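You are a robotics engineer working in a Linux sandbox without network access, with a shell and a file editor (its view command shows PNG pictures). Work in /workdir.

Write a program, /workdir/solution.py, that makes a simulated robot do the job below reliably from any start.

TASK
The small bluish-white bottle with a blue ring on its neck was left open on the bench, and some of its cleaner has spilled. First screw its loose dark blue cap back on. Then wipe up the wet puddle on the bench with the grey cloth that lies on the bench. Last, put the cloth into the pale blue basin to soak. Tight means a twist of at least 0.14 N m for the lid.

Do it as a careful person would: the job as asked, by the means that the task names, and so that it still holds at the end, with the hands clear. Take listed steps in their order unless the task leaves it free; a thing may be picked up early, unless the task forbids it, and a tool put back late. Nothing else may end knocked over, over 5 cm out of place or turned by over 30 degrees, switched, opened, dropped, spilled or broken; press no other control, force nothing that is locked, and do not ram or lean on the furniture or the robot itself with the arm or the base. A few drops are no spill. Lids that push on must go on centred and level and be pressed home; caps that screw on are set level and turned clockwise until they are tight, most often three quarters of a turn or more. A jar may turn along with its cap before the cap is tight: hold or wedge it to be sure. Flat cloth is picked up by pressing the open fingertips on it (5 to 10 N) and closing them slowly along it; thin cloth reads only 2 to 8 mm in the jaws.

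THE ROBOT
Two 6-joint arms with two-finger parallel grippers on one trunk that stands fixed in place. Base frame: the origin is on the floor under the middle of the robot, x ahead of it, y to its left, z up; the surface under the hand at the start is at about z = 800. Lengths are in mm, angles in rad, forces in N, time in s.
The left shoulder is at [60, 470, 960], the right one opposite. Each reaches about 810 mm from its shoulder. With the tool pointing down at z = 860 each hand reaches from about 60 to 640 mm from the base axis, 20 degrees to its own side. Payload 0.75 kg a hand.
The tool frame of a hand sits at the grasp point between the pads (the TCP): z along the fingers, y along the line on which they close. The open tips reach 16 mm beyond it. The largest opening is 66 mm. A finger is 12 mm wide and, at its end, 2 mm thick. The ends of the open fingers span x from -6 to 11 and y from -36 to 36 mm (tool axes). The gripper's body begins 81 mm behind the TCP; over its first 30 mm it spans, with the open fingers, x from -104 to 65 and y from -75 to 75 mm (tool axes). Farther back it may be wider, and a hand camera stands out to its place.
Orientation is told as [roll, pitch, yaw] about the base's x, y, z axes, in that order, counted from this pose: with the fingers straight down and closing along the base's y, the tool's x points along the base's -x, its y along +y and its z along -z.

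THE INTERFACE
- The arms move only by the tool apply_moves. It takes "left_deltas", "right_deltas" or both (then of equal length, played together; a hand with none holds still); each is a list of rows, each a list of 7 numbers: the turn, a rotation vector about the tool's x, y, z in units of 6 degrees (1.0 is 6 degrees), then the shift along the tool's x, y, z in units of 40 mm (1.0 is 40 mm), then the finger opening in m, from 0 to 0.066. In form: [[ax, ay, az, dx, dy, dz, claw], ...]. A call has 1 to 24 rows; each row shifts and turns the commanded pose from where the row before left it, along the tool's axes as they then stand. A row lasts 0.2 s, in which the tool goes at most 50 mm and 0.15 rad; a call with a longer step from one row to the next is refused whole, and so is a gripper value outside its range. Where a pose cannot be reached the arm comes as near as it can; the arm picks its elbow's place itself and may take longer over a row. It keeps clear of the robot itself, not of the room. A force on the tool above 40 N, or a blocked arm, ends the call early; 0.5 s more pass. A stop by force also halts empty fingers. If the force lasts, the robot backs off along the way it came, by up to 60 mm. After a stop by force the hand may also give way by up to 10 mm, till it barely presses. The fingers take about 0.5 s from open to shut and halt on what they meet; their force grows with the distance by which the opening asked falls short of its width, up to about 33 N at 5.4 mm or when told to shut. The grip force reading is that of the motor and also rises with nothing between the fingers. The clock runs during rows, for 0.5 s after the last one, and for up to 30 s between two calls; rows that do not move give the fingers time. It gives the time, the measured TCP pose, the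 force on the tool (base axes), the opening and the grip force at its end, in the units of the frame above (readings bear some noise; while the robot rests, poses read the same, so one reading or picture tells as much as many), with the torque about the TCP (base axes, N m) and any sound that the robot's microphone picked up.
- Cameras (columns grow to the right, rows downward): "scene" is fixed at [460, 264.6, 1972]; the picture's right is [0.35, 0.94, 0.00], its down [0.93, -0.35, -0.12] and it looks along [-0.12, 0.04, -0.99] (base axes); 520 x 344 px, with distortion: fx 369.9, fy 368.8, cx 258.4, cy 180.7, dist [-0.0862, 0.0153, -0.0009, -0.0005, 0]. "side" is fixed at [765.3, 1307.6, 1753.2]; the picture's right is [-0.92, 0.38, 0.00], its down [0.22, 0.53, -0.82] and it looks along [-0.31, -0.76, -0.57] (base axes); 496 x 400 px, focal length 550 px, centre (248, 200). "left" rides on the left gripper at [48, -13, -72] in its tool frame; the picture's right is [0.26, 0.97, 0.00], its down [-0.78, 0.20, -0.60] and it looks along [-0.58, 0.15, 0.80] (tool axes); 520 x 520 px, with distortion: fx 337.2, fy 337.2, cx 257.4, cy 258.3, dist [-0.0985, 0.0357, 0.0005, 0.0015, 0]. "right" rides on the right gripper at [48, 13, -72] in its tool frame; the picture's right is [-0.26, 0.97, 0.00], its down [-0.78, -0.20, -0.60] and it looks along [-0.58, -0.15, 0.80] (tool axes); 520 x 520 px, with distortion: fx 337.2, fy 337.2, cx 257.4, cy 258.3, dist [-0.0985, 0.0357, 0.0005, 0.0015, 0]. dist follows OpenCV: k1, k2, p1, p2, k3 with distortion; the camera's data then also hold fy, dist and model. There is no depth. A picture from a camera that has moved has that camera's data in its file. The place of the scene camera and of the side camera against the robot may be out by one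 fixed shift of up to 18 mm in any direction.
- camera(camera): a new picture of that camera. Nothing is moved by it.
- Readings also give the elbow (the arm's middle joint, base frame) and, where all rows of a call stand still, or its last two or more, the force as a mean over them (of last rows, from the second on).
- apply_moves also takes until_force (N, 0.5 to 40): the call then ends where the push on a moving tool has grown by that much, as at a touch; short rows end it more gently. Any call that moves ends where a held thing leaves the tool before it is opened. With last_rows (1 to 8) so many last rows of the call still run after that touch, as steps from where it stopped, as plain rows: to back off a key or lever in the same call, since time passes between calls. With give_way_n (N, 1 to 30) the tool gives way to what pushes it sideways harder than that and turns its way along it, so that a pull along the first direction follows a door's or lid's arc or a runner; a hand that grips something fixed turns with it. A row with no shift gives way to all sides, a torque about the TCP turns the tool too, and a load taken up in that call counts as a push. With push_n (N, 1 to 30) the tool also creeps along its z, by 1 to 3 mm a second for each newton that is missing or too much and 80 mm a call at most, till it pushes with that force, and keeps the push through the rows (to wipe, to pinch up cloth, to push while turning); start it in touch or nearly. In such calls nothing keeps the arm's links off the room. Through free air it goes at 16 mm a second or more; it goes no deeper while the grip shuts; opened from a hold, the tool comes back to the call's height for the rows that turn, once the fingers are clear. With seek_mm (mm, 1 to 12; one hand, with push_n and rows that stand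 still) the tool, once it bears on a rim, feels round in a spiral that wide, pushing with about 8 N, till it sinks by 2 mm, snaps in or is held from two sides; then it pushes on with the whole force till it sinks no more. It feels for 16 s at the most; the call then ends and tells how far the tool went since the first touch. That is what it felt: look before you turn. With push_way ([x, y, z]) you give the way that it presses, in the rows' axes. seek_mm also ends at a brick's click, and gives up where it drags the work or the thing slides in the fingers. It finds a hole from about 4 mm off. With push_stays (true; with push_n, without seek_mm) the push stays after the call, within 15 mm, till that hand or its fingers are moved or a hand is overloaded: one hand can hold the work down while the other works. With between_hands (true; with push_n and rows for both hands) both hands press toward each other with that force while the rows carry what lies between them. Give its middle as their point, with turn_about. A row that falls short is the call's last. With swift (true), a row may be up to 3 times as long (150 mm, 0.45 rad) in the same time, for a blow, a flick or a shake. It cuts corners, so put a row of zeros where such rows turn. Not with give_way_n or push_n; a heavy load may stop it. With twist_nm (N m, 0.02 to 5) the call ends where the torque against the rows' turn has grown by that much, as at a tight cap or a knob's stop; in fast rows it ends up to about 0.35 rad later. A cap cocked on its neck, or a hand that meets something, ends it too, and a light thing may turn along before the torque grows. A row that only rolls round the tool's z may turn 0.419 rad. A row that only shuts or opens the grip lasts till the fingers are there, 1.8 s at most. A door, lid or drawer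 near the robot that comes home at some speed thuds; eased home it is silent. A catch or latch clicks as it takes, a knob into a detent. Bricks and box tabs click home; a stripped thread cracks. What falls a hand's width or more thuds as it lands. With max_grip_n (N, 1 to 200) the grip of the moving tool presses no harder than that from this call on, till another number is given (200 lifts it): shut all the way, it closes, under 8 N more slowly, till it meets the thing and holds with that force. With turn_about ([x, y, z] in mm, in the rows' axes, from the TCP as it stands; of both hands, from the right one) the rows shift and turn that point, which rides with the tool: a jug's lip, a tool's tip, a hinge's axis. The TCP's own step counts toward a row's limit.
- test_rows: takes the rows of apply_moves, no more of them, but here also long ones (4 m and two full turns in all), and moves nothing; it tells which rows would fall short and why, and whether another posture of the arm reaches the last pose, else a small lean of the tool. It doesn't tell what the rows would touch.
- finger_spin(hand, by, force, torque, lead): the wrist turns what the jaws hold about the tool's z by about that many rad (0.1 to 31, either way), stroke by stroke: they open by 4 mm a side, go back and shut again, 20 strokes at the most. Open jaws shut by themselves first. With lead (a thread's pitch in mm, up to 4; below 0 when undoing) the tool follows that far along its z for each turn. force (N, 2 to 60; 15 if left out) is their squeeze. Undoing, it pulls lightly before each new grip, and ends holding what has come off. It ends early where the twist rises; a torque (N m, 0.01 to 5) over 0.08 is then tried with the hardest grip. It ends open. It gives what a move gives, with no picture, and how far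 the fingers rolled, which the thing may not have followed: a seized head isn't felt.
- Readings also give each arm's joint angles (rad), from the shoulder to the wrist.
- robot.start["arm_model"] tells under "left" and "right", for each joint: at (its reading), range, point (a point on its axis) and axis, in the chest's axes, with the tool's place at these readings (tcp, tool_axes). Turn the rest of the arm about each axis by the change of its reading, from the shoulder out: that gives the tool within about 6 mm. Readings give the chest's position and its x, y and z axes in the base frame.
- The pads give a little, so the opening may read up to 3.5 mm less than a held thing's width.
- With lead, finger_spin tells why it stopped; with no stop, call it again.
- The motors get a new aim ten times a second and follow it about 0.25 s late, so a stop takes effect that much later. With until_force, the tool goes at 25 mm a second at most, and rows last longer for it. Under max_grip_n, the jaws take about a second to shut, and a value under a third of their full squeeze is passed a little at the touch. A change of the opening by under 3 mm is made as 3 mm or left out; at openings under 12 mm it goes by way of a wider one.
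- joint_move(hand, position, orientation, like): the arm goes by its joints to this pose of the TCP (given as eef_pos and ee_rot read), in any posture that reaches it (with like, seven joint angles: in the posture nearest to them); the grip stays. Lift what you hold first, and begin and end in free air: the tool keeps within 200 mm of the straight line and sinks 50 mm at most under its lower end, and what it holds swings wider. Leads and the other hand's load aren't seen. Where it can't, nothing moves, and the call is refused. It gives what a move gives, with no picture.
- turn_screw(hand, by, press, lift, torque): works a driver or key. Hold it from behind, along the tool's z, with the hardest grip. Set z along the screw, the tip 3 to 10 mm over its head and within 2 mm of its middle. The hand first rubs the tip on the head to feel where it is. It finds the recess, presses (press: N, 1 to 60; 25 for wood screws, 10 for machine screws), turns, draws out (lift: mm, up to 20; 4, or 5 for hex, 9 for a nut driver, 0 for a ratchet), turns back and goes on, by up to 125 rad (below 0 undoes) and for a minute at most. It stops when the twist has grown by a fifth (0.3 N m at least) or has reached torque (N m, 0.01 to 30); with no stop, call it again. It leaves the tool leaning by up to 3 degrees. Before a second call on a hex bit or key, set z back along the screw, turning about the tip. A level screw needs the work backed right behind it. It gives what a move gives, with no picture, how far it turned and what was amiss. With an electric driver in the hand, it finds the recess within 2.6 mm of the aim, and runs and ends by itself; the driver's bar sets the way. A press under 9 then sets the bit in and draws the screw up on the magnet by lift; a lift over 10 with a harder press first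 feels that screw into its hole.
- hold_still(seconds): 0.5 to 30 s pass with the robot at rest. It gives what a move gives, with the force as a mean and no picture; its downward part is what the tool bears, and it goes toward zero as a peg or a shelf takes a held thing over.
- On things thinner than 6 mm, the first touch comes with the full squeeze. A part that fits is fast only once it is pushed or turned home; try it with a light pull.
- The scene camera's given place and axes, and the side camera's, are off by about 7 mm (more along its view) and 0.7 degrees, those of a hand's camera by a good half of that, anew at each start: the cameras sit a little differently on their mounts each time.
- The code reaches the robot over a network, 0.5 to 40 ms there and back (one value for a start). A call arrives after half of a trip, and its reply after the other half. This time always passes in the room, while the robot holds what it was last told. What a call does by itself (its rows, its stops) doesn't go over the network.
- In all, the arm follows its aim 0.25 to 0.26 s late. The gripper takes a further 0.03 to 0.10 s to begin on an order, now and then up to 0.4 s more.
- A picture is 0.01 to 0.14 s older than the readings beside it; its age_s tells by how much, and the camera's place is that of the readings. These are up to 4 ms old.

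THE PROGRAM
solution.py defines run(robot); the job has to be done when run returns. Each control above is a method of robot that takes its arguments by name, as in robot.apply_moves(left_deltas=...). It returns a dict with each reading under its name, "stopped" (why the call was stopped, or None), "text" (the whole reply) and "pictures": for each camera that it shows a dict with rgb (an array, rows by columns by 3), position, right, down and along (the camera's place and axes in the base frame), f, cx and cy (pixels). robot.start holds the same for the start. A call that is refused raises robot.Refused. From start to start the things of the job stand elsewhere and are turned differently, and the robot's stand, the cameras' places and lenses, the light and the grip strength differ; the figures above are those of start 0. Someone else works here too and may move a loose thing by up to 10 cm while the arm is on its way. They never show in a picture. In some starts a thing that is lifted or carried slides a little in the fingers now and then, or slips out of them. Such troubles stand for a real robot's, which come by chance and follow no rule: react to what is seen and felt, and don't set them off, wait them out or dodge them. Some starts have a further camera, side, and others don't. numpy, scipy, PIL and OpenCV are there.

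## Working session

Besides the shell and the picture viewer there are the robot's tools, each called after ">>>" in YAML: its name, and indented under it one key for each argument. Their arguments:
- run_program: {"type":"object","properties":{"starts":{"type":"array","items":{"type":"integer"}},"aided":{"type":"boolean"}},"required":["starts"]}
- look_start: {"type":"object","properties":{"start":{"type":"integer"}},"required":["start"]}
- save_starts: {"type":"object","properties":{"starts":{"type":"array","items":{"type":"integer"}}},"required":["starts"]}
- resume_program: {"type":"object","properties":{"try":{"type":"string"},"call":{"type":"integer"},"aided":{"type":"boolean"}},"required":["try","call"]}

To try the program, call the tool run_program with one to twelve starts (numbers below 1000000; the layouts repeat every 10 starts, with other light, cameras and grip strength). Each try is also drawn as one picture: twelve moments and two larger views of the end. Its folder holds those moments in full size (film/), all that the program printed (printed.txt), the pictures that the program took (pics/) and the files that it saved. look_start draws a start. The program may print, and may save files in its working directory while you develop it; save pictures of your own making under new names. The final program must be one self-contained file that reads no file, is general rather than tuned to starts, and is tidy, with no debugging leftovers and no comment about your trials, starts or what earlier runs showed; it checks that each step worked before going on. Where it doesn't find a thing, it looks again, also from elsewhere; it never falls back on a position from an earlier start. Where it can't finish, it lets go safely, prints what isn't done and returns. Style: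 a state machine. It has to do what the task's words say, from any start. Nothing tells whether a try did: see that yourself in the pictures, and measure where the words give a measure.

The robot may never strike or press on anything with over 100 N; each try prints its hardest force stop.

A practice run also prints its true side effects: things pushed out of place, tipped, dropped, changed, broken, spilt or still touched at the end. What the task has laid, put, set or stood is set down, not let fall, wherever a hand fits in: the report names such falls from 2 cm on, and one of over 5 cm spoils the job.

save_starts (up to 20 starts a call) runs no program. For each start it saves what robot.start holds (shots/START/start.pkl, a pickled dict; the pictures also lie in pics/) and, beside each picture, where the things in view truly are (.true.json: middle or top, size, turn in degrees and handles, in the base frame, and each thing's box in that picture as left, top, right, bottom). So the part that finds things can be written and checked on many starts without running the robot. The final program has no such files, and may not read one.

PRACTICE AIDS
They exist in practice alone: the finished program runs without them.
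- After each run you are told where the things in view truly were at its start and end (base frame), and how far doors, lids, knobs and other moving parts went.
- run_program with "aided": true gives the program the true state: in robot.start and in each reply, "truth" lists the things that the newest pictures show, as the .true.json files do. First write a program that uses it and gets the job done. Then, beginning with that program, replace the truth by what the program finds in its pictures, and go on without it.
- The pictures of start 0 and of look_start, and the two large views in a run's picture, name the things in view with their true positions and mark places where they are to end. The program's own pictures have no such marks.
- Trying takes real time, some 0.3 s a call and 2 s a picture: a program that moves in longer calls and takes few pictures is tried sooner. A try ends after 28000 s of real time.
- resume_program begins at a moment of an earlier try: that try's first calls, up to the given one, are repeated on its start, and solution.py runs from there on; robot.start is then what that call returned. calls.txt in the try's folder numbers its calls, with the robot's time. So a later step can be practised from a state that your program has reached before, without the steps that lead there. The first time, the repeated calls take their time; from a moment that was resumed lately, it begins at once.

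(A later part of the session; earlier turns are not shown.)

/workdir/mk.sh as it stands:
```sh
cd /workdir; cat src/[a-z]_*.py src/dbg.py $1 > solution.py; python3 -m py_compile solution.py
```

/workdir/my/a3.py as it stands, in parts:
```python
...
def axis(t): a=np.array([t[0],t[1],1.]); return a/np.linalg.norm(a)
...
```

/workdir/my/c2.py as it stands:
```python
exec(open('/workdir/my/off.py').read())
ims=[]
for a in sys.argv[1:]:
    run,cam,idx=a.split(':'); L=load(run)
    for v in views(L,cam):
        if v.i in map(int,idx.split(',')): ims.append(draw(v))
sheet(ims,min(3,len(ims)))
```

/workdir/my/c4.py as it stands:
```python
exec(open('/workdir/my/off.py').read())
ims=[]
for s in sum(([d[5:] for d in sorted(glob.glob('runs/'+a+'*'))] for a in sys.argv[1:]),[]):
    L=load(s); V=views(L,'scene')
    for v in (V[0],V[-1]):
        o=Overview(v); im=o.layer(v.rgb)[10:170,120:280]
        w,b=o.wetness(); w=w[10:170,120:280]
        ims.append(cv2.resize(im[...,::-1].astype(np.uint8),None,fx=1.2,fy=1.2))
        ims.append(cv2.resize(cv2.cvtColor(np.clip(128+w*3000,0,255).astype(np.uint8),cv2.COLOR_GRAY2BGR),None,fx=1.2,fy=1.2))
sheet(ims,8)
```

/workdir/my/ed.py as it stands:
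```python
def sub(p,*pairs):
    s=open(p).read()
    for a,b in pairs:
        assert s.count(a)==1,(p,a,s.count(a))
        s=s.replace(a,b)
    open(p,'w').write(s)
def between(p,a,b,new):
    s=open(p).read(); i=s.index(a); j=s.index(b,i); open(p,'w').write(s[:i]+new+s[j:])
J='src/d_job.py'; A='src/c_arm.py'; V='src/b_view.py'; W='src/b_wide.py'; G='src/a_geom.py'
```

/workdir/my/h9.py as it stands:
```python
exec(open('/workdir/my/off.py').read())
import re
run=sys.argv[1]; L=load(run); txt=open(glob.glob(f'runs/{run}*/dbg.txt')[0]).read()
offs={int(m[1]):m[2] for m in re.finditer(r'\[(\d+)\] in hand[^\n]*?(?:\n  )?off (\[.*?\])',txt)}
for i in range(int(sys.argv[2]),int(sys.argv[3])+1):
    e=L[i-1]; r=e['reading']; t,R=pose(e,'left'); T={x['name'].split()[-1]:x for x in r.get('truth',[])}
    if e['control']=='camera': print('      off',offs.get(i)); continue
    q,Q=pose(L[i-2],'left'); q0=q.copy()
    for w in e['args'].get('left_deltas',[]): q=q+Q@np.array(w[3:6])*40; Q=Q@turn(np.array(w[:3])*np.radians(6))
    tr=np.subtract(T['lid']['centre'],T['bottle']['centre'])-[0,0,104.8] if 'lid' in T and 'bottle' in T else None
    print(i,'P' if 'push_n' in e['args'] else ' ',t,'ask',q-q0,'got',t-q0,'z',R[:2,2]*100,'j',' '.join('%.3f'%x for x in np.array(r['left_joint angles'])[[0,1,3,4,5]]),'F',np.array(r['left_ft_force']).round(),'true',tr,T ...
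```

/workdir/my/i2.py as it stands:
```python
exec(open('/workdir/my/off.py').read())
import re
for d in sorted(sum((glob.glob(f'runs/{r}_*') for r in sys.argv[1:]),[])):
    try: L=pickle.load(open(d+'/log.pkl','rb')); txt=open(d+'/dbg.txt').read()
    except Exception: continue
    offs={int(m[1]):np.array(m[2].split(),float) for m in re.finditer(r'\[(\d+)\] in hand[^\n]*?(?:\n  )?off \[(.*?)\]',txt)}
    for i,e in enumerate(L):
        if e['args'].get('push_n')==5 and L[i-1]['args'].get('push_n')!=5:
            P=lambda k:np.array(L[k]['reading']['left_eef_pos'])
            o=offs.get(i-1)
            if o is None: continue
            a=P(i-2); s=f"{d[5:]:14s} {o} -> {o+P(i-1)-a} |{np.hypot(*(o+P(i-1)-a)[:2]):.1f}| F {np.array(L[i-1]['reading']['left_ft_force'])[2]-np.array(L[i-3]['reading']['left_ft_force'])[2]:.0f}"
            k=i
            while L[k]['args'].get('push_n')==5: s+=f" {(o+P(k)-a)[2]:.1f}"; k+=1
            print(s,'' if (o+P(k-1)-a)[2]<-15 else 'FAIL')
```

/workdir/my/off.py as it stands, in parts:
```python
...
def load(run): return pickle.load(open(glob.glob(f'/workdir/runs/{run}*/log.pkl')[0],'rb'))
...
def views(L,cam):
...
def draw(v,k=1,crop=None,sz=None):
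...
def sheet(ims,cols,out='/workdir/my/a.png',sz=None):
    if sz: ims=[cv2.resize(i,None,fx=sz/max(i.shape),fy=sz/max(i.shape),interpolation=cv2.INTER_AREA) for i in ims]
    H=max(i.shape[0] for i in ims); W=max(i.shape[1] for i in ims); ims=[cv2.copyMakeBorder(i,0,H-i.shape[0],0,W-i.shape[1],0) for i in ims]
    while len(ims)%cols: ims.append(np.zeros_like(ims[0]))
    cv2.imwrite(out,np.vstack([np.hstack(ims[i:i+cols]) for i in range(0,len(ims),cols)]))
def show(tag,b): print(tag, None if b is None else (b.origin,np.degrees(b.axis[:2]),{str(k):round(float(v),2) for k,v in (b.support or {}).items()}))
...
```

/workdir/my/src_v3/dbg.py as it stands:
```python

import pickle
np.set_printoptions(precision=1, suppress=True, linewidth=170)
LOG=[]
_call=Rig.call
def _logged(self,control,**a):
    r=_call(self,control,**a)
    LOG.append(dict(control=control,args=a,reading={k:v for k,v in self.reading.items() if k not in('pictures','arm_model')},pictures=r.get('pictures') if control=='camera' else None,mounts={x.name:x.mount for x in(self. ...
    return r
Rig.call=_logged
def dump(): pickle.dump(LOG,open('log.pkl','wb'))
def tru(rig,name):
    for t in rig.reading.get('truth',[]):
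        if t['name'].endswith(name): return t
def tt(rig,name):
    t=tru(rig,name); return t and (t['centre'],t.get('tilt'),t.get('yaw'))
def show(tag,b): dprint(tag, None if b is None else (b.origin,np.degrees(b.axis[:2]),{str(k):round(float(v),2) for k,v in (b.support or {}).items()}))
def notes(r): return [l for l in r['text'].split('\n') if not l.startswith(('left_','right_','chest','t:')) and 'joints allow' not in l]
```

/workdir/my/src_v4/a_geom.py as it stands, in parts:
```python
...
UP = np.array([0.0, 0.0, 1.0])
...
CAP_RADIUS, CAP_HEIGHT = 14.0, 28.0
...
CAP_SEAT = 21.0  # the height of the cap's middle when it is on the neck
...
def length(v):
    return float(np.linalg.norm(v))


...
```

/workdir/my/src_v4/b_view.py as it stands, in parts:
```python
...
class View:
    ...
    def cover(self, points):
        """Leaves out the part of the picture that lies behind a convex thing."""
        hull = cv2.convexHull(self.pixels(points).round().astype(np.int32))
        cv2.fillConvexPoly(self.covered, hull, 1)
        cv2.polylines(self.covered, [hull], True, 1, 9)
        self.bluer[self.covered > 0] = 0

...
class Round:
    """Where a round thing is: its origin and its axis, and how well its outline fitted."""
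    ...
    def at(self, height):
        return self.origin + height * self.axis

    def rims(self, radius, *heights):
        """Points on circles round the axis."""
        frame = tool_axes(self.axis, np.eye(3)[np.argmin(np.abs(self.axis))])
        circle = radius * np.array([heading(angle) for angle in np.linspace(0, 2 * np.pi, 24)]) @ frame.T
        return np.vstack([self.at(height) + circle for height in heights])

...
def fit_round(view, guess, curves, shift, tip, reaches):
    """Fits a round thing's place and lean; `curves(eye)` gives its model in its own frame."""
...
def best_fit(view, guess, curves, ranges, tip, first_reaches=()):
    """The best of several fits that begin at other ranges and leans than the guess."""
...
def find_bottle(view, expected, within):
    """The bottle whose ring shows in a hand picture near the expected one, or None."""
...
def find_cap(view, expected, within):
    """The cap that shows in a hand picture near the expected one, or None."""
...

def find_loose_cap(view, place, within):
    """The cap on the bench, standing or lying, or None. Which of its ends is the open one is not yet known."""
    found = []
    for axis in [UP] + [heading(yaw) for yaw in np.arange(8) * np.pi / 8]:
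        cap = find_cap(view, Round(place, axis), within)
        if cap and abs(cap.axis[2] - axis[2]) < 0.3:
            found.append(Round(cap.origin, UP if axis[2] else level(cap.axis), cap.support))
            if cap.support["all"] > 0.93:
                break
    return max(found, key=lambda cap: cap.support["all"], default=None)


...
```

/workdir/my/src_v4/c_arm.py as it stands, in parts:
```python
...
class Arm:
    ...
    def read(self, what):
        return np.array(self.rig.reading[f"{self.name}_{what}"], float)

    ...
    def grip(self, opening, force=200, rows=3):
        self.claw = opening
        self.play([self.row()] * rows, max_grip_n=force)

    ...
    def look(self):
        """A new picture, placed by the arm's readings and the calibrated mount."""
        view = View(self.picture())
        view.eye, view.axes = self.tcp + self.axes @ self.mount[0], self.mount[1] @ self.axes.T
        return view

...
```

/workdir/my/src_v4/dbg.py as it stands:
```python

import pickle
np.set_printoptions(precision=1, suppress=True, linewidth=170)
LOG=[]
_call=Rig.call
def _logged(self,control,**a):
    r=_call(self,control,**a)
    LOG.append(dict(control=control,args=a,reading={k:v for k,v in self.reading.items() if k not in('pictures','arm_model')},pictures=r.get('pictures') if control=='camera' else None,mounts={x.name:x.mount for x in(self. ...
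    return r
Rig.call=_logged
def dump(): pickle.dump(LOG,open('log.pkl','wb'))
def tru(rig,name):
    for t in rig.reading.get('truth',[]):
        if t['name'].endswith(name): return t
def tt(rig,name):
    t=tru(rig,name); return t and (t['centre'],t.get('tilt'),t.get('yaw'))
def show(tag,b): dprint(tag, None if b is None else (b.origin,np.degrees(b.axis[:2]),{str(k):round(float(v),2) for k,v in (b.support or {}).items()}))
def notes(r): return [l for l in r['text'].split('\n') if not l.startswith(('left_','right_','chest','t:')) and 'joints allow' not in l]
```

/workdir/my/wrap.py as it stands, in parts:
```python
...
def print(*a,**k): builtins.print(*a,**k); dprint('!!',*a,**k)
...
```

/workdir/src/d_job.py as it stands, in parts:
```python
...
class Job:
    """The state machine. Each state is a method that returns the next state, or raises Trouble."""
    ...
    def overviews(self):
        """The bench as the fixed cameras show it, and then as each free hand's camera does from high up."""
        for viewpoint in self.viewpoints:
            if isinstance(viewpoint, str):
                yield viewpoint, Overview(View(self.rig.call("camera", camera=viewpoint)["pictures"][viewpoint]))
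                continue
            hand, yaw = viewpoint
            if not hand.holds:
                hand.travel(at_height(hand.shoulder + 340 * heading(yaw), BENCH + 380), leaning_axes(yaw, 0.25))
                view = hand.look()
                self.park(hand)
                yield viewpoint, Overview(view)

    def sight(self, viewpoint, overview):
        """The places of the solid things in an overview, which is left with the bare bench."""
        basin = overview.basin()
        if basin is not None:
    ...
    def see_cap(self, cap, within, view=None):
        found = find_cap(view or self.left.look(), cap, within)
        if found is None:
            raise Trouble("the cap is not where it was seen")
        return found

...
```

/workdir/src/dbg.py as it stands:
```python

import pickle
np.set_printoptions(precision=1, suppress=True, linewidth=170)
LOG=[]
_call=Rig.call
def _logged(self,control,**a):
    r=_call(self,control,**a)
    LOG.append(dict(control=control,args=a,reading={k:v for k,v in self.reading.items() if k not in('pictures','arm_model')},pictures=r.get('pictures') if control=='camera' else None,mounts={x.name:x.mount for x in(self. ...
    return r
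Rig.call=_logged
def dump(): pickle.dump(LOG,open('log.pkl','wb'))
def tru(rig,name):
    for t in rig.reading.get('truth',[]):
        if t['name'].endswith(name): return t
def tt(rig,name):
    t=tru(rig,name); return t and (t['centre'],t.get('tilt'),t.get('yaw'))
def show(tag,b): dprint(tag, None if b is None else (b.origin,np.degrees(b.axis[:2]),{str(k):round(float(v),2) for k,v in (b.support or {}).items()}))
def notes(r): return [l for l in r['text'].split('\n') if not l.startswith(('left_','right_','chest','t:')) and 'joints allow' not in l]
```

```bash
cd /workdir; grep -h "off" runs/029_start3[0-9]/dbg.txt | sed 's/.*off/off/' | awk '{print}' | grep -E "\s[4-9]\.[0-9 ]\]|10\.[0-9 ]\] sup" | head -20; python3 my/c2.py 029_start34:right:105 029_start35:right:100 029_start38:right:124
```

```text
off [ 0.5 -0.7 10.9] sup 0.90 true [1.  1.  8.2] 0 1
off [ 0.6 -0.6  8.3] sup 0.93 true [1.  1.  6.2] 0 1
off [0.4 0.7 4.5] sup 0.85 true [0.  1.  2.2] 0 1
off [ 0.1 -0.3  9.3] sup 0.81 true [0.  0.  7.2] 0 1
off [-0.3 -0.  10. ] sup 0.87 true [2.  1.  8.2] 0 2
off [ 0.1 -0.8  9.6] sup 0.86 true [2.  1.  7.2] 0 2
off [-0.8  0.1  5.4] sup 0.88 true [1.  2.  3.2] 0 2
off [ 0.4  0.6 11.4] sup 0.88 true [2.  2.  9.2] 0 2
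off [ 0.8  0.1 10.3] sup 0.92 true [2.  1.  8.2] 0 2
off [0.5 0.3 9.8] sup 0.86 true [2.  1.  7.2] 0 2
off [0.1 0.3 4.9] sup 0.90 true [2.  1.  2.2] 0 2
off [-0.2 -1.2 10.1] sup 0.81 true [ 1.  -2.   9.2] 0 1
off [-0.1 -0.3  7. ] sup 0.84 true [ 2.  -1.   6.2] 0 1
off [ 0.  -0.4  6.9] sup 0.88 true [ 2.  -1.   6.2] 0 1
off [0.2 0.4 7. ] sup 0.95 true [-1.   0.   5.2] 0 0
off [-1.2 -0.7  8.3] sup 0.96 true [-2.  -1.   6.2] 0 1
off [-1.1 -0.8  7.7] sup 0.97 true [-2.  -1.   6.2] 0 1
off [-0.6 -0.6  5.4] sup 0.96 true [-1.  -1.   3.2] 0 1
off [-0.6  0.3  9. ] sup 0.96 true [-1.  -1.   8.2] 0 3
off [0.2 0.3 9.1] sup 0.96 true [-1.   0.   8.2] 0 2
```

View /workdir/my/a.png

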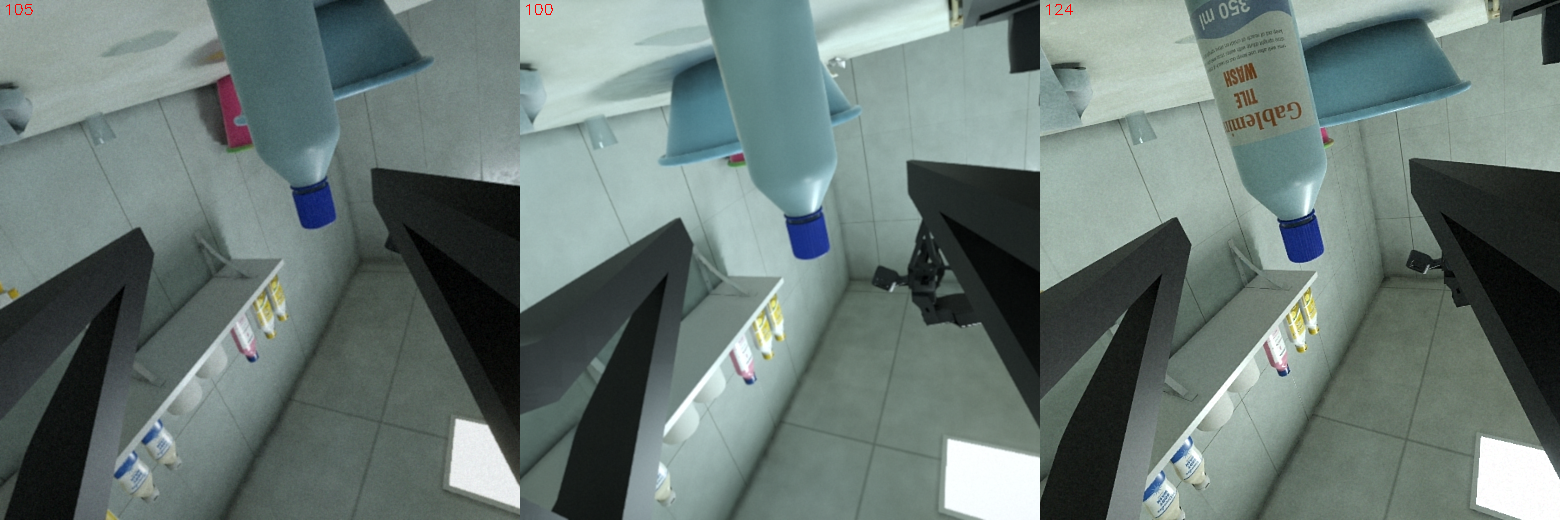

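```bash
cd /workdir; python3 - <<'E'
exec(open('my/ed.py').read())
sub(J,("""            view = hand.look()
            if self.seated:
                cap = self.see_cap(Round(bottle.at(CAP_SEAT), UP), within + 5, view)
                view.cover(cap.rims(CAP_RADIUS, -CAP_HEIGHT / 2, CAP_HEIGHT / 2))
                bottle = Round(cap.at(-CAP_SEAT), UP)
            found = find_bottle(view, bottle, within)
""","""            found = (find_capped_bottle if self.seated else find_bottle)(hand.look(), bottle, within)
"""))
sub(V,("def find_loose_cap(","""def find_capped_bottle(view, expected, within):
    \"\"\"The bottle under a cap that shows in a hand picture near the expected place, or None.\"\"\"
    cap = find_cap(view, Round(expected.at(CAP_SEAT), UP), within + 15)
    if cap is None:
        return None
    view.cover(cap.rims(CAP_RADIUS, -CAP_HEIGHT / 2, CAP_HEIGHT / 2))
    bottle = best_fit(view, Round(cap.at(-CAP_SEAT), UP), bottle_curves, (0.87, 0.94, 1.0, 1.05), 0.08)
    return bottle if bottle.support["body"] > 0.55 and length(bottle.origin - expected.origin) < within else None


def find_loose_cap("""))
E
cat > my/i3.py <<'E'
exec(open('/workdir/my/off.py').read())
ims=[]
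for run,i,p in (('029_start34',105,(288,22)),('029_start35',100,(294,59)),('029_start38',124,(314,-16))):
    for v in views(load(run),'right'):
        if v.i==i:
            b=find_capped_bottle(v,Round([*p,953],UP),140); show(run,b)
            fit_round(v,b,bottle_curves,1,0.01,(2,)); ims.append(draw(v))
sheet(ims,3)
E
python3 my/i3.py
```

```text
029_start34 (array([265.9,  35.2, 947. ]), array([-1.7,  3.3]), {'ring': 0.0, 'body': 0.96, 'all': 0.93})
029_start35 (array([297.3,  53.4, 960.3]), array([ 0.9, -0.6]), {'ring': 0.0, 'body': 0.91, 'all': 0.91})
029_start38 (array([329. , -28. , 963.5]), array([-0. , -0.8]), {'ring': 0.0, 'body': 0.98, 'all': 0.98})
```

View /workdir/my/a.png

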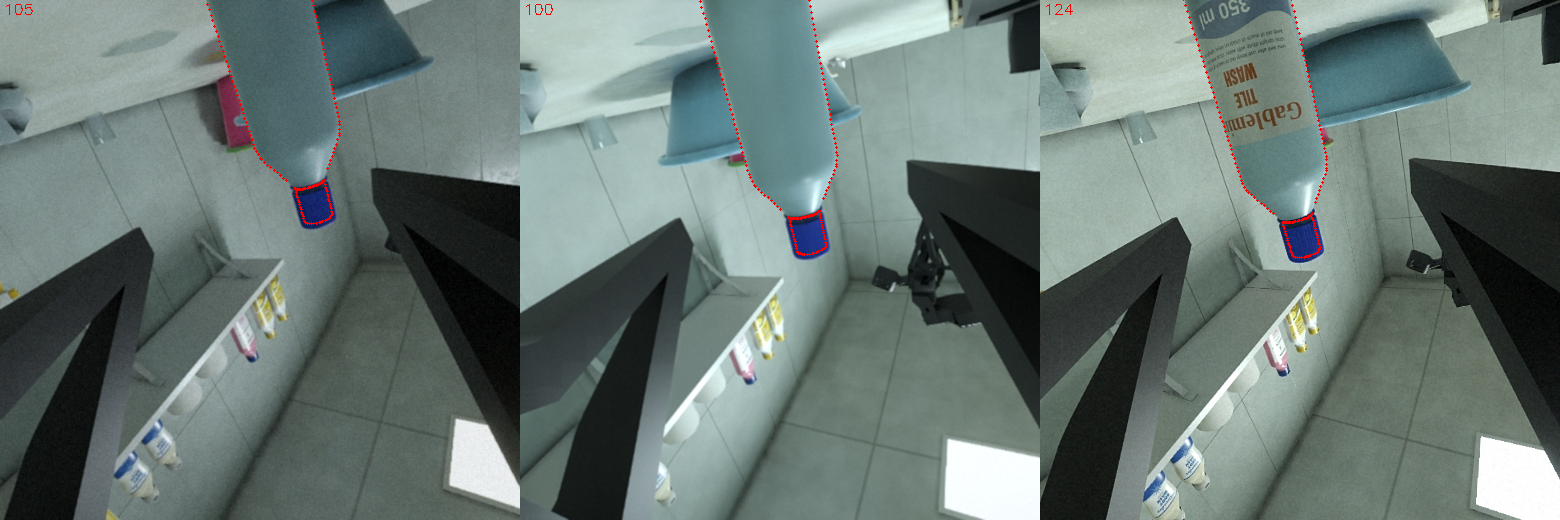

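```bash
cd /workdir; for s in 30 31 32 36 37 39; do echo "--- $s"; grep -E "^==|!!|turned|twist" runs/029_start$s/dbg.txt | sed -n '/== tighten/,$p' | cut -c1-70 | tr '\n' ';' | sed 's/call=[0-9]*//g; s/  */ /g'; echo; done; python3 my/c4.py 029; sh mk.sh my/f5.py
```

```text
--- 30
== tighten t=77.9 ; [60] twist 0.062 j6 1.49 z 980.1 ; turned 3.1870000000000003;!! tighten: INJECT;== recover t=87.5 ;== survey t=93.2 ;== regrip_cap t=93.2 ;== tighten t=109.5 ; [82] twist 0.090 j6 1.50 z 974.9 ; [83] twist -0.240 j6 0.78 z 974.3 stopped in row 8 (left hand): the ; [84] twist 0.192 j6 0.77 z 974.2 ; [85] twist 0.493 j6 0.75 z 974.3 ; turned 4.732;== release_bottle t=126.1 ;== slide_bottle t=126.1 [288.5 33.2 800. ];== survey t=135.0 ;== pick_cloth t=135.0 ;== wipe t=154.9 ;== inspect t=185.2 ;== soak t=189.4 ;== survey t=202.1 ;!! The job is done.;
--- 31
== tighten t=116.5 ; [92] twist 0.049 j6 1.54 z 977.7 ; [93] twist 0.088 j6 -0.85 z 975.5 ; [94] twist -0.236 j6 -2.43 z 974.0 stopped in row 17 (left hand): th; [95] twist 0.231 j6 -2.44 z 974.0 ; [96] twist 0.527 j6 -2.45 z 974.0 ; turned 4.790000000000001;== release_bottle t=142.1 ;== slide_bottle t=142.1 [280.9 12.1 800. ];== survey t=152.6 ;== pick_cloth t=152.6 ;== fetch_cloth t=152.6 ;== lay_down t=171.3 ;== survey t=187.0 ;== pick_cloth t=187.0 ;== wipe t=206.6 ;== inspect t=233.9 ;== soak t=237.9 ;== survey t=250.2 ;!! The job is done.;
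--- 32
== tighten t=84.7 ; [67] twist 0.112 j6 1.54 z 978.8 ; [68] twist 0.093 j6 -0.86 z 977.2 ; [69] twist -0.250 j6 -2.35 z 976.2 stopped in row 16 (left hand): th; [70] twist 0.218 j6 -2.35 z 976.3 ; [71] twist 0.321 j6 -2.37 z 976.3 ; [72] twist 0.292 j6 -2.40 z 976.2 ; [73] twist 0.482 j6 -2.43 z 976.2 ; turned 4.775999999999999;== release_bottle t=110.0 ;== slide_bottle t=110.0 [293.6 -6.9 800. ];== survey t=120.7 ;== pick_cloth t=120.7 ;== wipe t=142.2 ;== inspect t=166.9 ;== wipe t=170.9 ;== inspect t=198.7 ;== soak t=203.0 ;== survey t=215.1 ;!! The job is done.;
--- 36
== tighten t=69.1 ; [55] twist 0.148 j6 1.55 z 976.9 ; [56] twist 0.154 j6 -0.85 z 975.4 ; [57] twist -0.211 j6 -2.42 z 974.2 stopped in row 17 (left hand): th; [58] twist 0.160 j6 -2.43 z 974.2 ; [59] twist 0.490 j6 -2.44 z 974.2 ; turned 4.791;== release_bottle t=94.8 ;== slide_bottle t=94.8 [268.5 73.2 800. ];== survey t=103.8 ;== pick_cloth t=103.8 ;== fetch_cloth t=103.8 ;== lay_down t=124.5 ;== survey t=139.8 ;== pick_cloth t=139.8 ;== wipe t=161.4 ;== inspect t=190.4 ;== soak t=194.7 ;== survey t=207.8 ;!! The job is done.;
--- 37
== tighten t=101.1 ; [82] twist 0.052 j6 1.49 z 983.3 ; turned 3.19;!! tighten: INJECT;== recover t=112.0 ;== survey t=117.5 ;== regrip_cap t=117.5 ;== tighten t=130.4 ; [100] twist 0.103 j6 1.51 z 982.3 ; [101] twist -0.264 j6 0.81 z 981.4 stopped in row 8 (left hand): the; [102] twist 0.194 j6 0.81 z 981.5 ; [103] twist 0.313 j6 0.78 z 981.6 ; [104] twist 0.391 j6 0.75 z 981.7 ; turned 4.7589999999999995;== release_bottle t=147.7 ;== slide_bottle t=147.7 [381.5 -55. 800. ];== survey t=160.7 ;== pick_cloth t=160.7 ;== wipe t=184.2 ;== inspect t=210.1 ;== wipe t=214.1 ;== inspect t=241.7 ;== soak t=246.0 ;== survey t=257.9 ;!! The job is done.;
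--- 39
== tighten t=138.9 ; [110] twist 0.020 j6 1.48 z 981.5 ; [111] twist 0.100 j6 -0.91 z 979.3 ; turned 4.6899999999999995;!! tighten: INJECT;== recover t=153.0 ;== survey t=159.5 ;== regrip_cap t=159.5 ;== tighten t=173.5 ; [129] twist -0.391 j6 2.27 z 980.4 stopped in row 2 (left hand): the; [130] twist 0.060 j6 2.26 z 980.4 ; [131] twist 0.400 j6 2.25 z 980.4 ; turned 4.7509999999999994;== release_bottle t=186.9 ;== slide_bottle t=186.9 [325.8 15.9 800. ];== survey t=198.1 ;== pick_cloth t=198.1 ;== wipe t=221.8 ;== inspect t=247.6 ;== wipe t=251.5 ;== inspect t=279.6 ;== soak t=283.5 ;== survey t=296.1 ;!! The job is done.;
```

View /workdir/my/a.png

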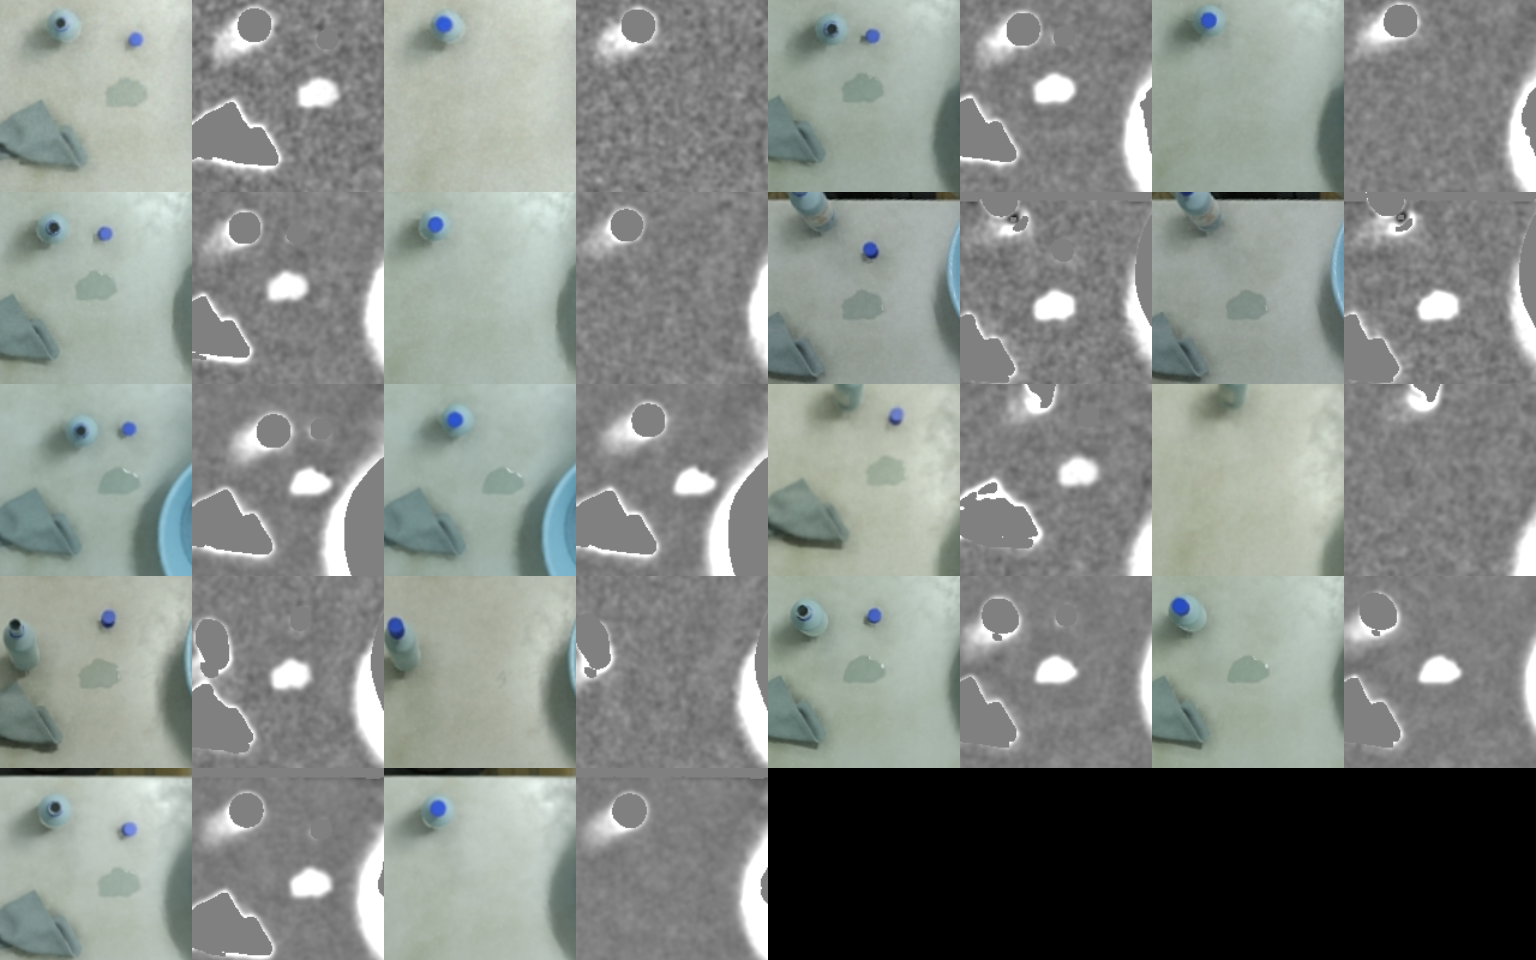

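>>> run_program:
  starts: [34,35,38]
  aided: true

```text
start 34: the program ran to its end; ended at 334 s after 219 calls; force stops 0; side effects: none; picture: runs/030_start34/film.png
truly, at the start (base frame, mm): tile wash bottle middle [289.0, 17.0, 891.0], turned 124.0 degrees; square grey cloth middle [569.0, -93.0, 818.0], its own corners [[597.0, -20.0, 803.0], [528.0, -101.0, 803.0], [582.0, -243.0, 803.0], [483.0, -72.0, 804.0]], 33% lying open; pale blue basin middle [424.0, 459.0, 866.0], turned -99.0 degrees; lid middle [360.0, 120.0, 814.0], turned -90.0 degrees
truly, at the end (base frame, mm): tile wash bottle middle [283.0, 18.0, 891.0], turned 126.0 degrees; square grey cloth middle [450.0, 448.0, 830.0], its own corners [[367.0, 485.0, 807.0], [429.0, 409.0, 817.0], [426.0, 416.0, 807.0], [374.0, 445.0, 821.0]], 21% lying open; pale blue basin middle [424.0, 459.0, 866.0], turned -99.0 degrees
truly, parts that move: yellow bench drawer slides from 0 (shut) to 330 (open) mm: 0 at the start, 0 to 0 on the way, 0 at the end; green bench drawer slides from 0 (shut) to 330 (open) mm: 0 at the start, 0 to 0 on the way, 0 at the end
PLAN ['seat', 'room']
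seat_cap: the cap has slid in the fingers
INJECT room 229.38720900049125
The job is done.

start 35: the program ran to its end; ended at 235 s after 152 calls; force stops 0; side effects: none; picture: runs/030_start35/film.png
truly, at the start (base frame, mm): tile wash bottle middle [314.0, 76.0, 891.0], turned 118.0 degrees; square grey cloth middle [519.0, -43.0, 818.0], its own corners [[547.0, 30.0, 803.0], [478.0, -51.0, 803.0], [532.0, -192.0, 803.0], [433.0, -22.0, 804.0]], 33% lying open; pale blue basin middle [511.0, 402.0, 866.0], turned -91.0 degrees; lid middle [310.0, 170.0, 814.0], turned -90.0 degrees
truly, at the end (base frame, mm): tile wash bottle middle [292.0, 57.0, 891.0], turned 119.0 degrees; square grey cloth middle [513.0, 397.0, 828.0], its own corners [[430.0, 403.0, 807.0], [512.0, 357.0, 820.0], [502.0, 332.0, 807.0], [440.0, 379.0, 823.0]], 22% lying open; pale blue basin middle [511.0, 402.0, 866.0], turned -91.0 degrees; lid middle [292.0, 57.0, 972.0], turned 106.0 degrees
truly, parts that move: spray bottle trigger turns from 0 (shut) to 20 (open) degrees: -0 at the start, -0 to -0 on the way, -0 at the end
PLAN ['seat', 'room']
INJECT room 181.47971318230788
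The job is done.

start 38: the program ran to its end; ended at 319 s after 214 calls; force stops 0; side effects: none; picture: runs/030_start38/film.png
truly, at the start (base frame, mm): tile wash bottle middle [322.0, -5.0, 891.0], turned -12.0 degrees; square grey cloth middle [519.0, -93.0, 818.0], its own corners [[547.0, -20.0, 803.0], [478.0, -101.0, 803.0], [532.0, -242.0, 803.0], [433.0, -72.0, 804.0]], 33% lying open; pale blue basin middle [406.0, 482.0, 866.0], turned 8.0 degrees; lid middle [310.0, 120.0, 814.0], turned -90.0 degrees
truly, at the end (base frame, mm): tile wash bottle middle [312.0, -22.0, 891.0], turned -14.0 degrees; square grey cloth middle [396.0, 489.0, 830.0], its own corners [[349.0, 531.0, 807.0], [423.0, 469.0, 811.0], [461.0, 453.0, 806.0], [366.0, 426.0, 807.0]], 25% lying open; pale blue basin middle [406.0, 482.0, 866.0], turned 8.0 degrees
PLAN ['seat', 'fetch', 'room']
INJECT room 190.552150861383
The job is done.
```

```bash
cd /workdir; python3 my/i2.py 030; for d in runs/023* runs/026* runs/027* runs/028* runs/029* runs/030*; do echo -n "$(grep -c 'in hand' $d/dbg.txt) "; done; echo; grep -n "in hand\|off\|!!" runs/030_start34/dbg.txt | cut -c1-170 | head -40; python3 my/h9.py 029_start39 44 107
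```

```text
030_start34    [-0.1  0.5  7.1] -> [-0.5  0.9 -9. ] |1.0| F -0 -19.6 
030_start35    [0.  0.4 9.8] -> [ 0.5  0.4 -6.8] |0.6| F 0 -19.4 
030_start38    [ 0.7 -0.2 10.3] -> [ 0.3 -0.3 -7.6] |0.4| F -3 -20.2 
5 20 7 5 7 6 6 5 7 4 6 5 6 11 5 5 4 6 7 5 6 5 5 17 6 13 4 11 7 11 4 4 5 10 40 11 20 12 19 19 7 17 28 30 29 10 27 
1:!! PLAN ['seat', 'room']
21:  [39] in hand [-0.5  0.2  3.7] [ 1.3 -0.2] 26.4  [39] find_bottle (array([282.9,   9.2, 956.4]), array([0.4, 2. ]), {'ring': 0.99, 'body': 0.86, 'mouth': 0.92, 'all':
22:  off [ 1.9 20.6 64.5] sup 0.89 true [ 0.  19.  63.2] 0 3
23:  [41] in hand [-0.8  0.3  4. ] [0.2 0.8] 26.4  off [-1.5  0.8 41.1] sup 0.95 true [-2.   0.  39.2] 0 2
24:  [43] in hand [-0.4  0.2  3.7] [1.5 0. ] 26.4  off [-1.7 -3.1 31.4] sup 0.96 true [-2.  -3.  29.2] 0 2
25:  [45] in hand [-0.4  0.1  3.7] [ 1.7 -0.2] 26.4  off [ 0.5 -1.4 13.8] sup 0.97 true [ 1.  -2.  12.2] 0 1
26:  [47] in hand [-0.5  0.2  3.7] [1.4 0. ] 26.4  off [0.4 0.1 7.6] sup 0.95 true [0.  0.  6.2] 0 1
27:  [50] in hand [-1.   0.4  4.3] [-0.6  1.1] 26.4  off [-0.4  2.  17.4] sup 0.95 true [ 0.   1.  17.2] 0 1
28:  [52] in hand [-1.   0.4  4.3] [-0.3  1. ] 26.4  off [-0.2  1.6 19. ] sup 0.96 true [ 0.   1.  18.2] 0 1
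29:  [54] in hand [-0.5  0.2  3.8] [1.6 0.2] 26.4  off [ 1.1 -1.3 17.7] sup 0.97 true [ 1.  -2.  16.2] 0 2
30:  [56] in hand [-0.6  0.2  3.8] [1.4 0.1] 26.4  off [-0.3  0.4  7. ] sup 0.95 true [0.  0.  5.2] 0 1
31:  [59] in hand [-0.2  0.5  4. ] [7.8 1.8] 26.4  true ([285.0, 20.0, 892.0], 0, 125.0) ([283.0, 19.0, 1014.0], 8, -28.0) ([569.0, -93.0, 818.0], None, None)
32:!! seat_cap: the cap has slid in the fingers
48:  [86] in hand [0.6 0.1 6.1] [1.8 0.4] 26.2  [86] find_bottle (array([284.4,  10.2, 956.7]), array([-0.2,  1.3]), {'ring': 0.98, 'body': 0.9, 'mouth': 0.9, 'all': 0.91
49:  off [ 1.1 18.4 59.4] sup 0.91 true [ 0.  17.  58.2] 0 2
50:  [88] in hand [0.6 0.1 6.1] [1.9 0.4] 26.2  off [-0.3  0.  38.5] sup 0.95 true [ 0.  -1.  36.2] 0 1
51:  [90] in hand [0.6 0.1 6.1] [1.9 0.3] 26.2  off [-0.1 -3.8 17.8] sup 0.97 true [ 0.  -5.  17.2] 0 1
52:  [92] in hand [0.2 0.2 6.6] [0.4 1.1] 26.2  off [-1.  -1.1  5.6] sup 0.95 true [-1.  -2.   4.2] 0 1
53:  [94] in hand [-0.   0.3  6.8] [-0.6  1.3] 26.2  off [0.8 0.1 5. ] sup 0.96 true [ 1.  -1.   3.2] 0 1
54:  [96] in hand [0.3 0.2 6.4] [0.8 1.1] 26.2  off [0.7 0.8 2.6] sup 0.94 true [1.  0.  2.2] 0 1
55:  [98] in hand [0.6 0.1 6.1] [1.7 0.4] 26.2  off [-0.1  2.2 23.3] sup 0.95 true [ 0.   1.  22.2] 0 1
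56:  [100] in hand [0.6 0.1 6.1] [1.9 0.4] 26.2  off [ 0.7 -0.1 24.8] sup 0.97 true [ 1.  -1.  24.2] 0 1
57:  [102] in hand [0.7 0.1 6. ] [2.1 0.3] 26.2  off [ 0.7 -1.2 17.9] sup 0.97 true [ 1.  -2.  17.2] 0 1
58:  [104] in hand [0.7 0.1 6. ] [2.1 0.1] 26.2  off [-0.   0.1 10.1] sup 0.97 true [ 0.  -1.   9.2] 0 1
59:  [107] in hand [0.6 0.1 6.1] [2.  0.3] 26.2  off [-1.   1.7 20.8] sup 0.96 true [-1.   1.  20.2] 0 1
60:  [109] in hand [0.8 0.1 5.9] [2.4 0.2] 26.2  off [-0.7  0.6 21.7] sup 0.96 true [-1.   0.  20.2] 0 1
61:  [111] in hand [0.7 0.1 6. ] [2.3 0.2] 26.2  off [ 0.3 -1.8 18.3] sup 0.97 true [ 0.  -3.  17.2] 0 2
62:  [113] in hand [0.7 0.1 6. ] [2.1 0.2] 26.2  off [ 0.  -0.9 10.9] sup 0.96 true [ 0.  -2.  10.2] 0 1
63:  [115] in hand [0.7 0.1 6. ] [2.  0.1] 26.2  off [-0.1 -0.4  7.6] sup 0.97 true [ 0.  -1.   7.2] 0 1
64:  [119] in hand [0.7 0.1 6. ] [2.4 0.1] 26.2  off [ 0.7 -0.3 20.9] sup 0.96 true [ 1.  -1.  19.2] 0 2
65:  [121] in hand [0.7 0.1 6. ] [2.4 0.1] 26.2  off [ 0.8 -0.8 17.5] sup 0.97 true [ 1.  -1.  16.2] 0 2
66:  [123] in hand [0.7 0.1 6. ] [2.4 0.1] 26.2  off [ 0.4 -0.5 11. ] sup 0.96 true [ 0.  -1.   9.2] 0 1
67:  [125] in hand [0.7 0.1 6. ] [2.4 0. ] 26.2  off [-0.1  0.5  7.1] sup 0.96 true [0.  0.  6.2] 0 1
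82:!! INJECT room 229.38720900049125
128:!! The job is done.
44   [ 309.2   41.8 1011.3] ask [ 1.1 -0.2 -1.5] got [ 1.4  0.9 -0.3] z [-6.3 -2.2] j 1.018 0.513 0.997 0.066 1.648 F [  6. -10.   5.] true [1.  2.  8.2] 2
      off [-0.1  0.7 10.4]
46   [ 309.8   41.1 1003.5] ask [  0.    0.  -16.4] got [ 0.6 -0.7 -7.8] z [-5.6 -3.7] j 1.018 0.499 1.045 0.068 1.595 F [ 12. -19.  16.] true [2.  2.  0.2] 0
47   [ 308.7   42.9 1020.8] ask [ 0.   0.  19.4] got [-1.1  1.8 17.3] z [-5.7 -3.5] j 1.016 0.497 0.991 0.068 1.655 F [-12.  20. -10.] true [ 1.   3.  17.2] 1
      off [ 0.1  1.9 19.4]
49   [ 309.5   42.4 1020.1] ask [-0.4 -1.8 -4.2] got [ 0.8 -0.5 -0.7] z [-5.7 -3.5] j 1.016 0.501 0.988 0.068 1.655 F [-7. 12. -2.] true [ 2.   3.  16.2] 1
      off [ 0.6  1.5 19.3]
51   [ 310.5   39.8 1018.6] ask [-0.8 -1.4 -4.2] got [ 1.  -2.6 -1.5] z [-5.3 -4.4] j 1.016 0.503 0.990 0.068 1.641 F [ 4. -5.  8.] true [ 3.   1.  15.2] 0
      off [ 1.9 -1.  17.9]
53   [ 308.7   40.3 1010.8] ask [-2.1  1.1 -3.6] got [-1.8  0.5 -7.8] z [-5.6 -3.4] j 1.019 0.503 1.014 0.068 1.623 F [ 6. -8.  8.] true [1.  1.  7.2] 0
      off [ 0.  -0.8 10. ]
55   [ 308.1   40.7 1006.4] ask [-0.3  0.9 -1.5] got [-0.6  0.4 -4.4] z [-6.1 -3. ] j 1.019 0.504 1.028 0.068 1.616 F [  8. -12.   7.] true [0.  1.  3.2] 1
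      off [-0.6 -0.1  5.4]
57   [ 307.9   40.9 1003.4] ask [  0.    0.  -11.4] got [-0.2  0.2 -3. ] z [-5.1 -4.5] j 1.019 0.485 1.068 0.068 1.574 F [ 10. -16.  18.] true [-1.   2.   0.2] 0
58   [ 306.2   42.9 1016.1] ask [ 0.   0.  19.6] got [-1.7  2.  12.7] z [-5.7 -3.4] j 1.021 0.487 1.021 0.068 1.632 F [-13.  21.  -9.] true [-1.   4.  13.2] 0
59   [ 308.1   40.2 1023.9] ask [ 1.7 -2.   6.9] got [ 1.9 -2.7  7.8] z [-5.1 -4.6] j 1.021 0.496 0.983 0.068 1.651 F [-14.  21. -10.] true [ 0.   1.  20.2] 0
      off [-0.8 -1.3 22.9]
61   [ 308.2   39.8 1019. ] ask [ 0.9  1.5 -5.8] got [ 0.1 -0.4 -4.9] z [-5.3 -4.4] j 1.021 0.497 0.997 0.068 1.637 F [ 5. -9.  8.] true [ 1.   0.  16.2] 0
      off [-0.2 -1.9 18.3]
63   [ 308.3   39.9 1011.9] ask [ 0.3  2.  -3.7] got [ 0.1  0.1 -7.1] z [-5.5 -4.1] j 1.019 0.497 1.019 0.068 1.618 F [  6. -13.   8.] true [0.  1.  8.2] 0
      off [-0.4 -1.3 11. ]
65   [ 308.5   42.1 1006.4] ask [ 0.5  1.5 -1.5] got [ 0.2  2.2 -5.5] z [-6.  -3.2] j 1.018 0.497 1.037 0.068 1.609 F [ 10. -17.   8.] true [1.  3.  3.2] 1
      off [-0.2  0.9  5.7]
67   [ 309.3   41.3 1003.5] ask [  0.    0.  -11.7] got [ 0.8 -0.8 -2.9] z [-5.2 -4.7] j 1.016 0.487 1.066 0.070 1.576 F [ 10. -16.  16.] true [0.  2.  0.2] 1
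68   [ 308.5   43.7 1016.1] ask [ 0.   0.  19.1] got [-0.8  2.4 12.6] z [-5.7 -4. ] j 1.014 0.485 1.026 0.070 1.625 F [-11.  16. -10.] true [ 1.   4.  13.2] 0
69   [ 309.7   42.  1023.9] ask [ 0.8 -2.4  6.5] got [ 1.2 -1.7  7.8] z [-5.1 -5.2] j 1.014 0.485 1.000 0.072 1.639 F [-12.  18. -11.] true [ 2.   3.  21.2] 1
      off [ 0.9  0.6 22.6]
71   [ 310.2   41.1 1022.2] ask [-1.1 -0.4 -5.7] got [ 0.5 -0.9 -1.7] z [-4.9 -5.6] j 1.014 0.487 1.005 0.072 1.628 F [ 6. -8.  8.] true [ 3.   2.  19.2] 1
      off [ 1.8 -0.5 21. ]
73   [ 308.6   41.3 1013.3] ask [-2.1  0.6 -4.9] got [-1.6  0.2 -8.9] z [-5.4 -4.9] j 1.016 0.487 1.033 0.072 1.607 F [  9. -13.   8.] true [ 1.   1.  10.2] 1
      off [ 0.2 -0.1 12.8]
75   [ 308.    41.9 1009.4] ask [-0.4  0.2 -1.5] got [-0.6  0.6 -3.9] z [-5.6 -4.4] j 1.018 0.487 1.045 0.072 1.600 F [  8. -15.   8.] true [0.  2.  7.2] 0
      off [-0.7  0.5  8.2]
77   [ 308.3   41.1 1003.1] ask [  0.    0.  -14.2] got [ 0.3 -0.8 -6.3] z [-4.8 -5.8] j 1.018 0.476 1.084 0.072 1.557 F [ 11. -16.  15.] true [0.  2.  0.2] 1
78   [ 307.6   42.4 1020.2] ask [ 0.   0.  20.1] got [-0.7  1.3 17.1] z [-4.9 -5.6] j 1.018 0.475 1.030 0.072 1.614 F [-11.  21. -10.] true [ 0.   2.  17.2] 1
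      off [-1.   0.5 19. ]
80   [ 307.8   41.6 1020.5] ask [ 0.9 -0.2 -4.1] got [ 0.2 -0.8  0.3] z [-4.8 -6. ] j 1.018 0.476 1.026 0.073 1.613 F [-2.  2.  3.] true [ 0.   1.  18.2] 1
      off [-0.7 -0.3 20.1]
82   [ 308.4   40.7 1016.4] ask [ 0.6  0.7 -4.5] got [ 0.6 -0.9 -4.1] z [-4.8 -6.1] j 1.018 0.476 1.038 0.073 1.597 F [ 4. -8.  8.] true [ 1.   0.  14.2] 1
      off [-0.2 -1.1 15.6]
84   [ 308.1   41.6 1009.8] ask [ 0.1  1.4 -2.5] got [-0.3  0.9 -6.6] z [-5.1 -5.5] j 1.018 0.478 1.059 0.073 1.583 F [  6. -10.   7.] true [0.  1.  7.2] 1
      off [-0.4 -0.1  8.8]
86   [ 308.4   41.7 1002.9] ask [  0.    0.  -14.8] got [ 0.3  0.1 -6.9] z [-4.4 -6.9] j 1.016 0.466 1.101 0.073 1.538 F [  9. -16.  19.] true [0.  1.  0.2] 3
87   [ 307.6   43.5 1016.3] ask [ 0.   0.  20.1] got [-0.8  1.8 13.4] z [-5.  -5.9] j 1.016 0.469 1.054 0.073 1.595 F [-13.  20.  -9.] true [ 0.   3.  13.2] 2
88   [ 309.2   41.7 1021. ] ask [ 0.8 -1.8  6.7] got [ 1.6 -1.8  4.7] z [-4.2 -6.3] j 1.016 0.473 1.030 0.070 1.606 F [-12.  21.  -9.] true [ 2.   1.  18.2] 2
      off [ 1.1 -0.4 20. ]
90   [ 309.6   41.5 1018.5] ask [-1.1  0.7 -4.5] got [ 0.4 -0.2 -2.5] z [-4.2 -6.3] j 1.016 0.475 1.037 0.070 1.597 F [ 5. -9.  7.] true [ 2.   1.  15.2] 2
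      off [ 1.3 -0.5 17.6]
92   [ 308.7   42.3 1009.3] ask [-1.3  0.8 -3.4] got [-0.9  0.8 -9.2] z [-4.7 -5.6] j 1.016 0.475 1.066 0.070 1.578 F [  8. -12.   7.] true [1.  2.  6.2] 2
      off [0.2 0.7 8.3]
94   [ 309.1   42.  1003.4] ask [  0.    0.  -14.3] got [ 0.4 -0.3 -5.9] z [-4.1 -7. ] j 1.016 0.463 1.105 0.072 1.536 F [ 11. -14.  17.] true [1.  2.  0.2] 3
95   [ 307.4   43.6 1015.9] ask [ 0.   0.  19.6] got [-1.7  1.6 12.5] z [-4.4 -6.3] j 1.016 0.463 1.065 0.072 1.585 F [-10.  17.  -9.] true [ 0.   3.  13.2] 2
96   [ 308.3   41.7 1026.5] ask [ 1.7 -1.6  7.1] got [ 0.9 -1.9 10.6] z [-4.  -7.2] j 1.016 0.466 1.025 0.072 1.611 F [-13.  20.  -9.] true [ 1.   1.  24.2] 3
      off [ 0.1 -0.4 25.5]
98   [ 308.9   42.5 1021.1] ask [-0.4  0.6 -7. ] got [ 0.6  0.8 -5.4] z [-4.3 -5.2] j 1.018 0.478 1.021 0.065 1.620 F [-8. 14. -5.] true [ 1.   2.  19.2] 2
      off [ 0.6  0.7 20.4]
100   [ 309.2   42.  1018.6] ask [-0.9 -0.6 -4.7] got [ 0.3 -0.5 -2.5] z [-4.3 -5. ] j 1.018 0.482 1.025 0.065 1.616 F [ 4. -5.  9.] true [ 2.   2.  16.2] 2
      off [ 0.6  0.4 17.8]
102   [ 308.7   42.  1013.9] ask [-0.9 -0.2 -3.5] got [-0.5  0.  -4.7] z [-4.5 -4.7] j 1.019 0.482 1.038 0.065 1.604 F [ 5. -7.  8.] true [ 1.   2.  11.2] 2
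      off [ 0.1  0.3 13.1]
104   [ 307.8   41.7 1011.1] ask [-0.5 -0.1 -1.5] got [-0.9 -0.3 -2.8] z [-4.7 -4.6] j 1.021 0.483 1.047 0.065 1.597 F [ 5. -8.  7.] true [0.  2.  9.2] 1
      off [-0.5  0.1 10.3]
106   [307.8  40.8 996.3] ask [  0.    0.  -16.3] got [  0.   -0.9 -14.8] z [-4.6 -4.7] j 1.021 0.483 1.094 0.065 1.546 F [ 5. -8.  7.] true [ 0.   1.  -5.8] 2
107 P [308.1  40.2 981.9] ask [0. 0. 0.] got [  0.3  -0.6 -14.4] z [-4.2 -5.3] j 1.021 0.483 1.145 0.065 1.491 F [ 7. -8. 12.] true [  0.    1.  -20.8] 0
```

```bash
cd /workdir; cat my/wrap.py > my/f6.py; cat >> my/f6.py <<'E'
HARD=True
def run(robot):
    job=Job(robot); N=[0]; sh=Job.see_held_cap
    def see(view):
        try: sh(job,view)
        except Trouble as t:
            print('tilt',N[0],np.degrees(job.cap_in_hand.axis[:2])); raise SystemExit
        if N[0]<3: job.cap_in_hand.origin=job.cap_in_hand.origin+[2.3*SG,0,0]
    job.see_held_cap=see
    SG=1 if int(robot.start['left_eef_pos'][0]*10)%2 else -1
    st=job.left.step
    def step(*a,**k):
        if k.get('pace')==3:
            N[0]+=1; print('push',N[0],np.degrees(job.cap_in_hand.axis[:2]))
        return st(*a,**k)
    job.left.step=step
    sc=job.seat_cap
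    def seat_cap():
        if HARD: job.left.grip(0)
        return sc()
    job.seat_cap=seat_cap
    def tighten(): print('seated',N[0],SG); raise SystemExit
    job.tighten=tighten
    try: job.run()
    except SystemExit: pass
    finally: dump()
E
sh mk.sh my/f6.py
```

```text
(no output)
```

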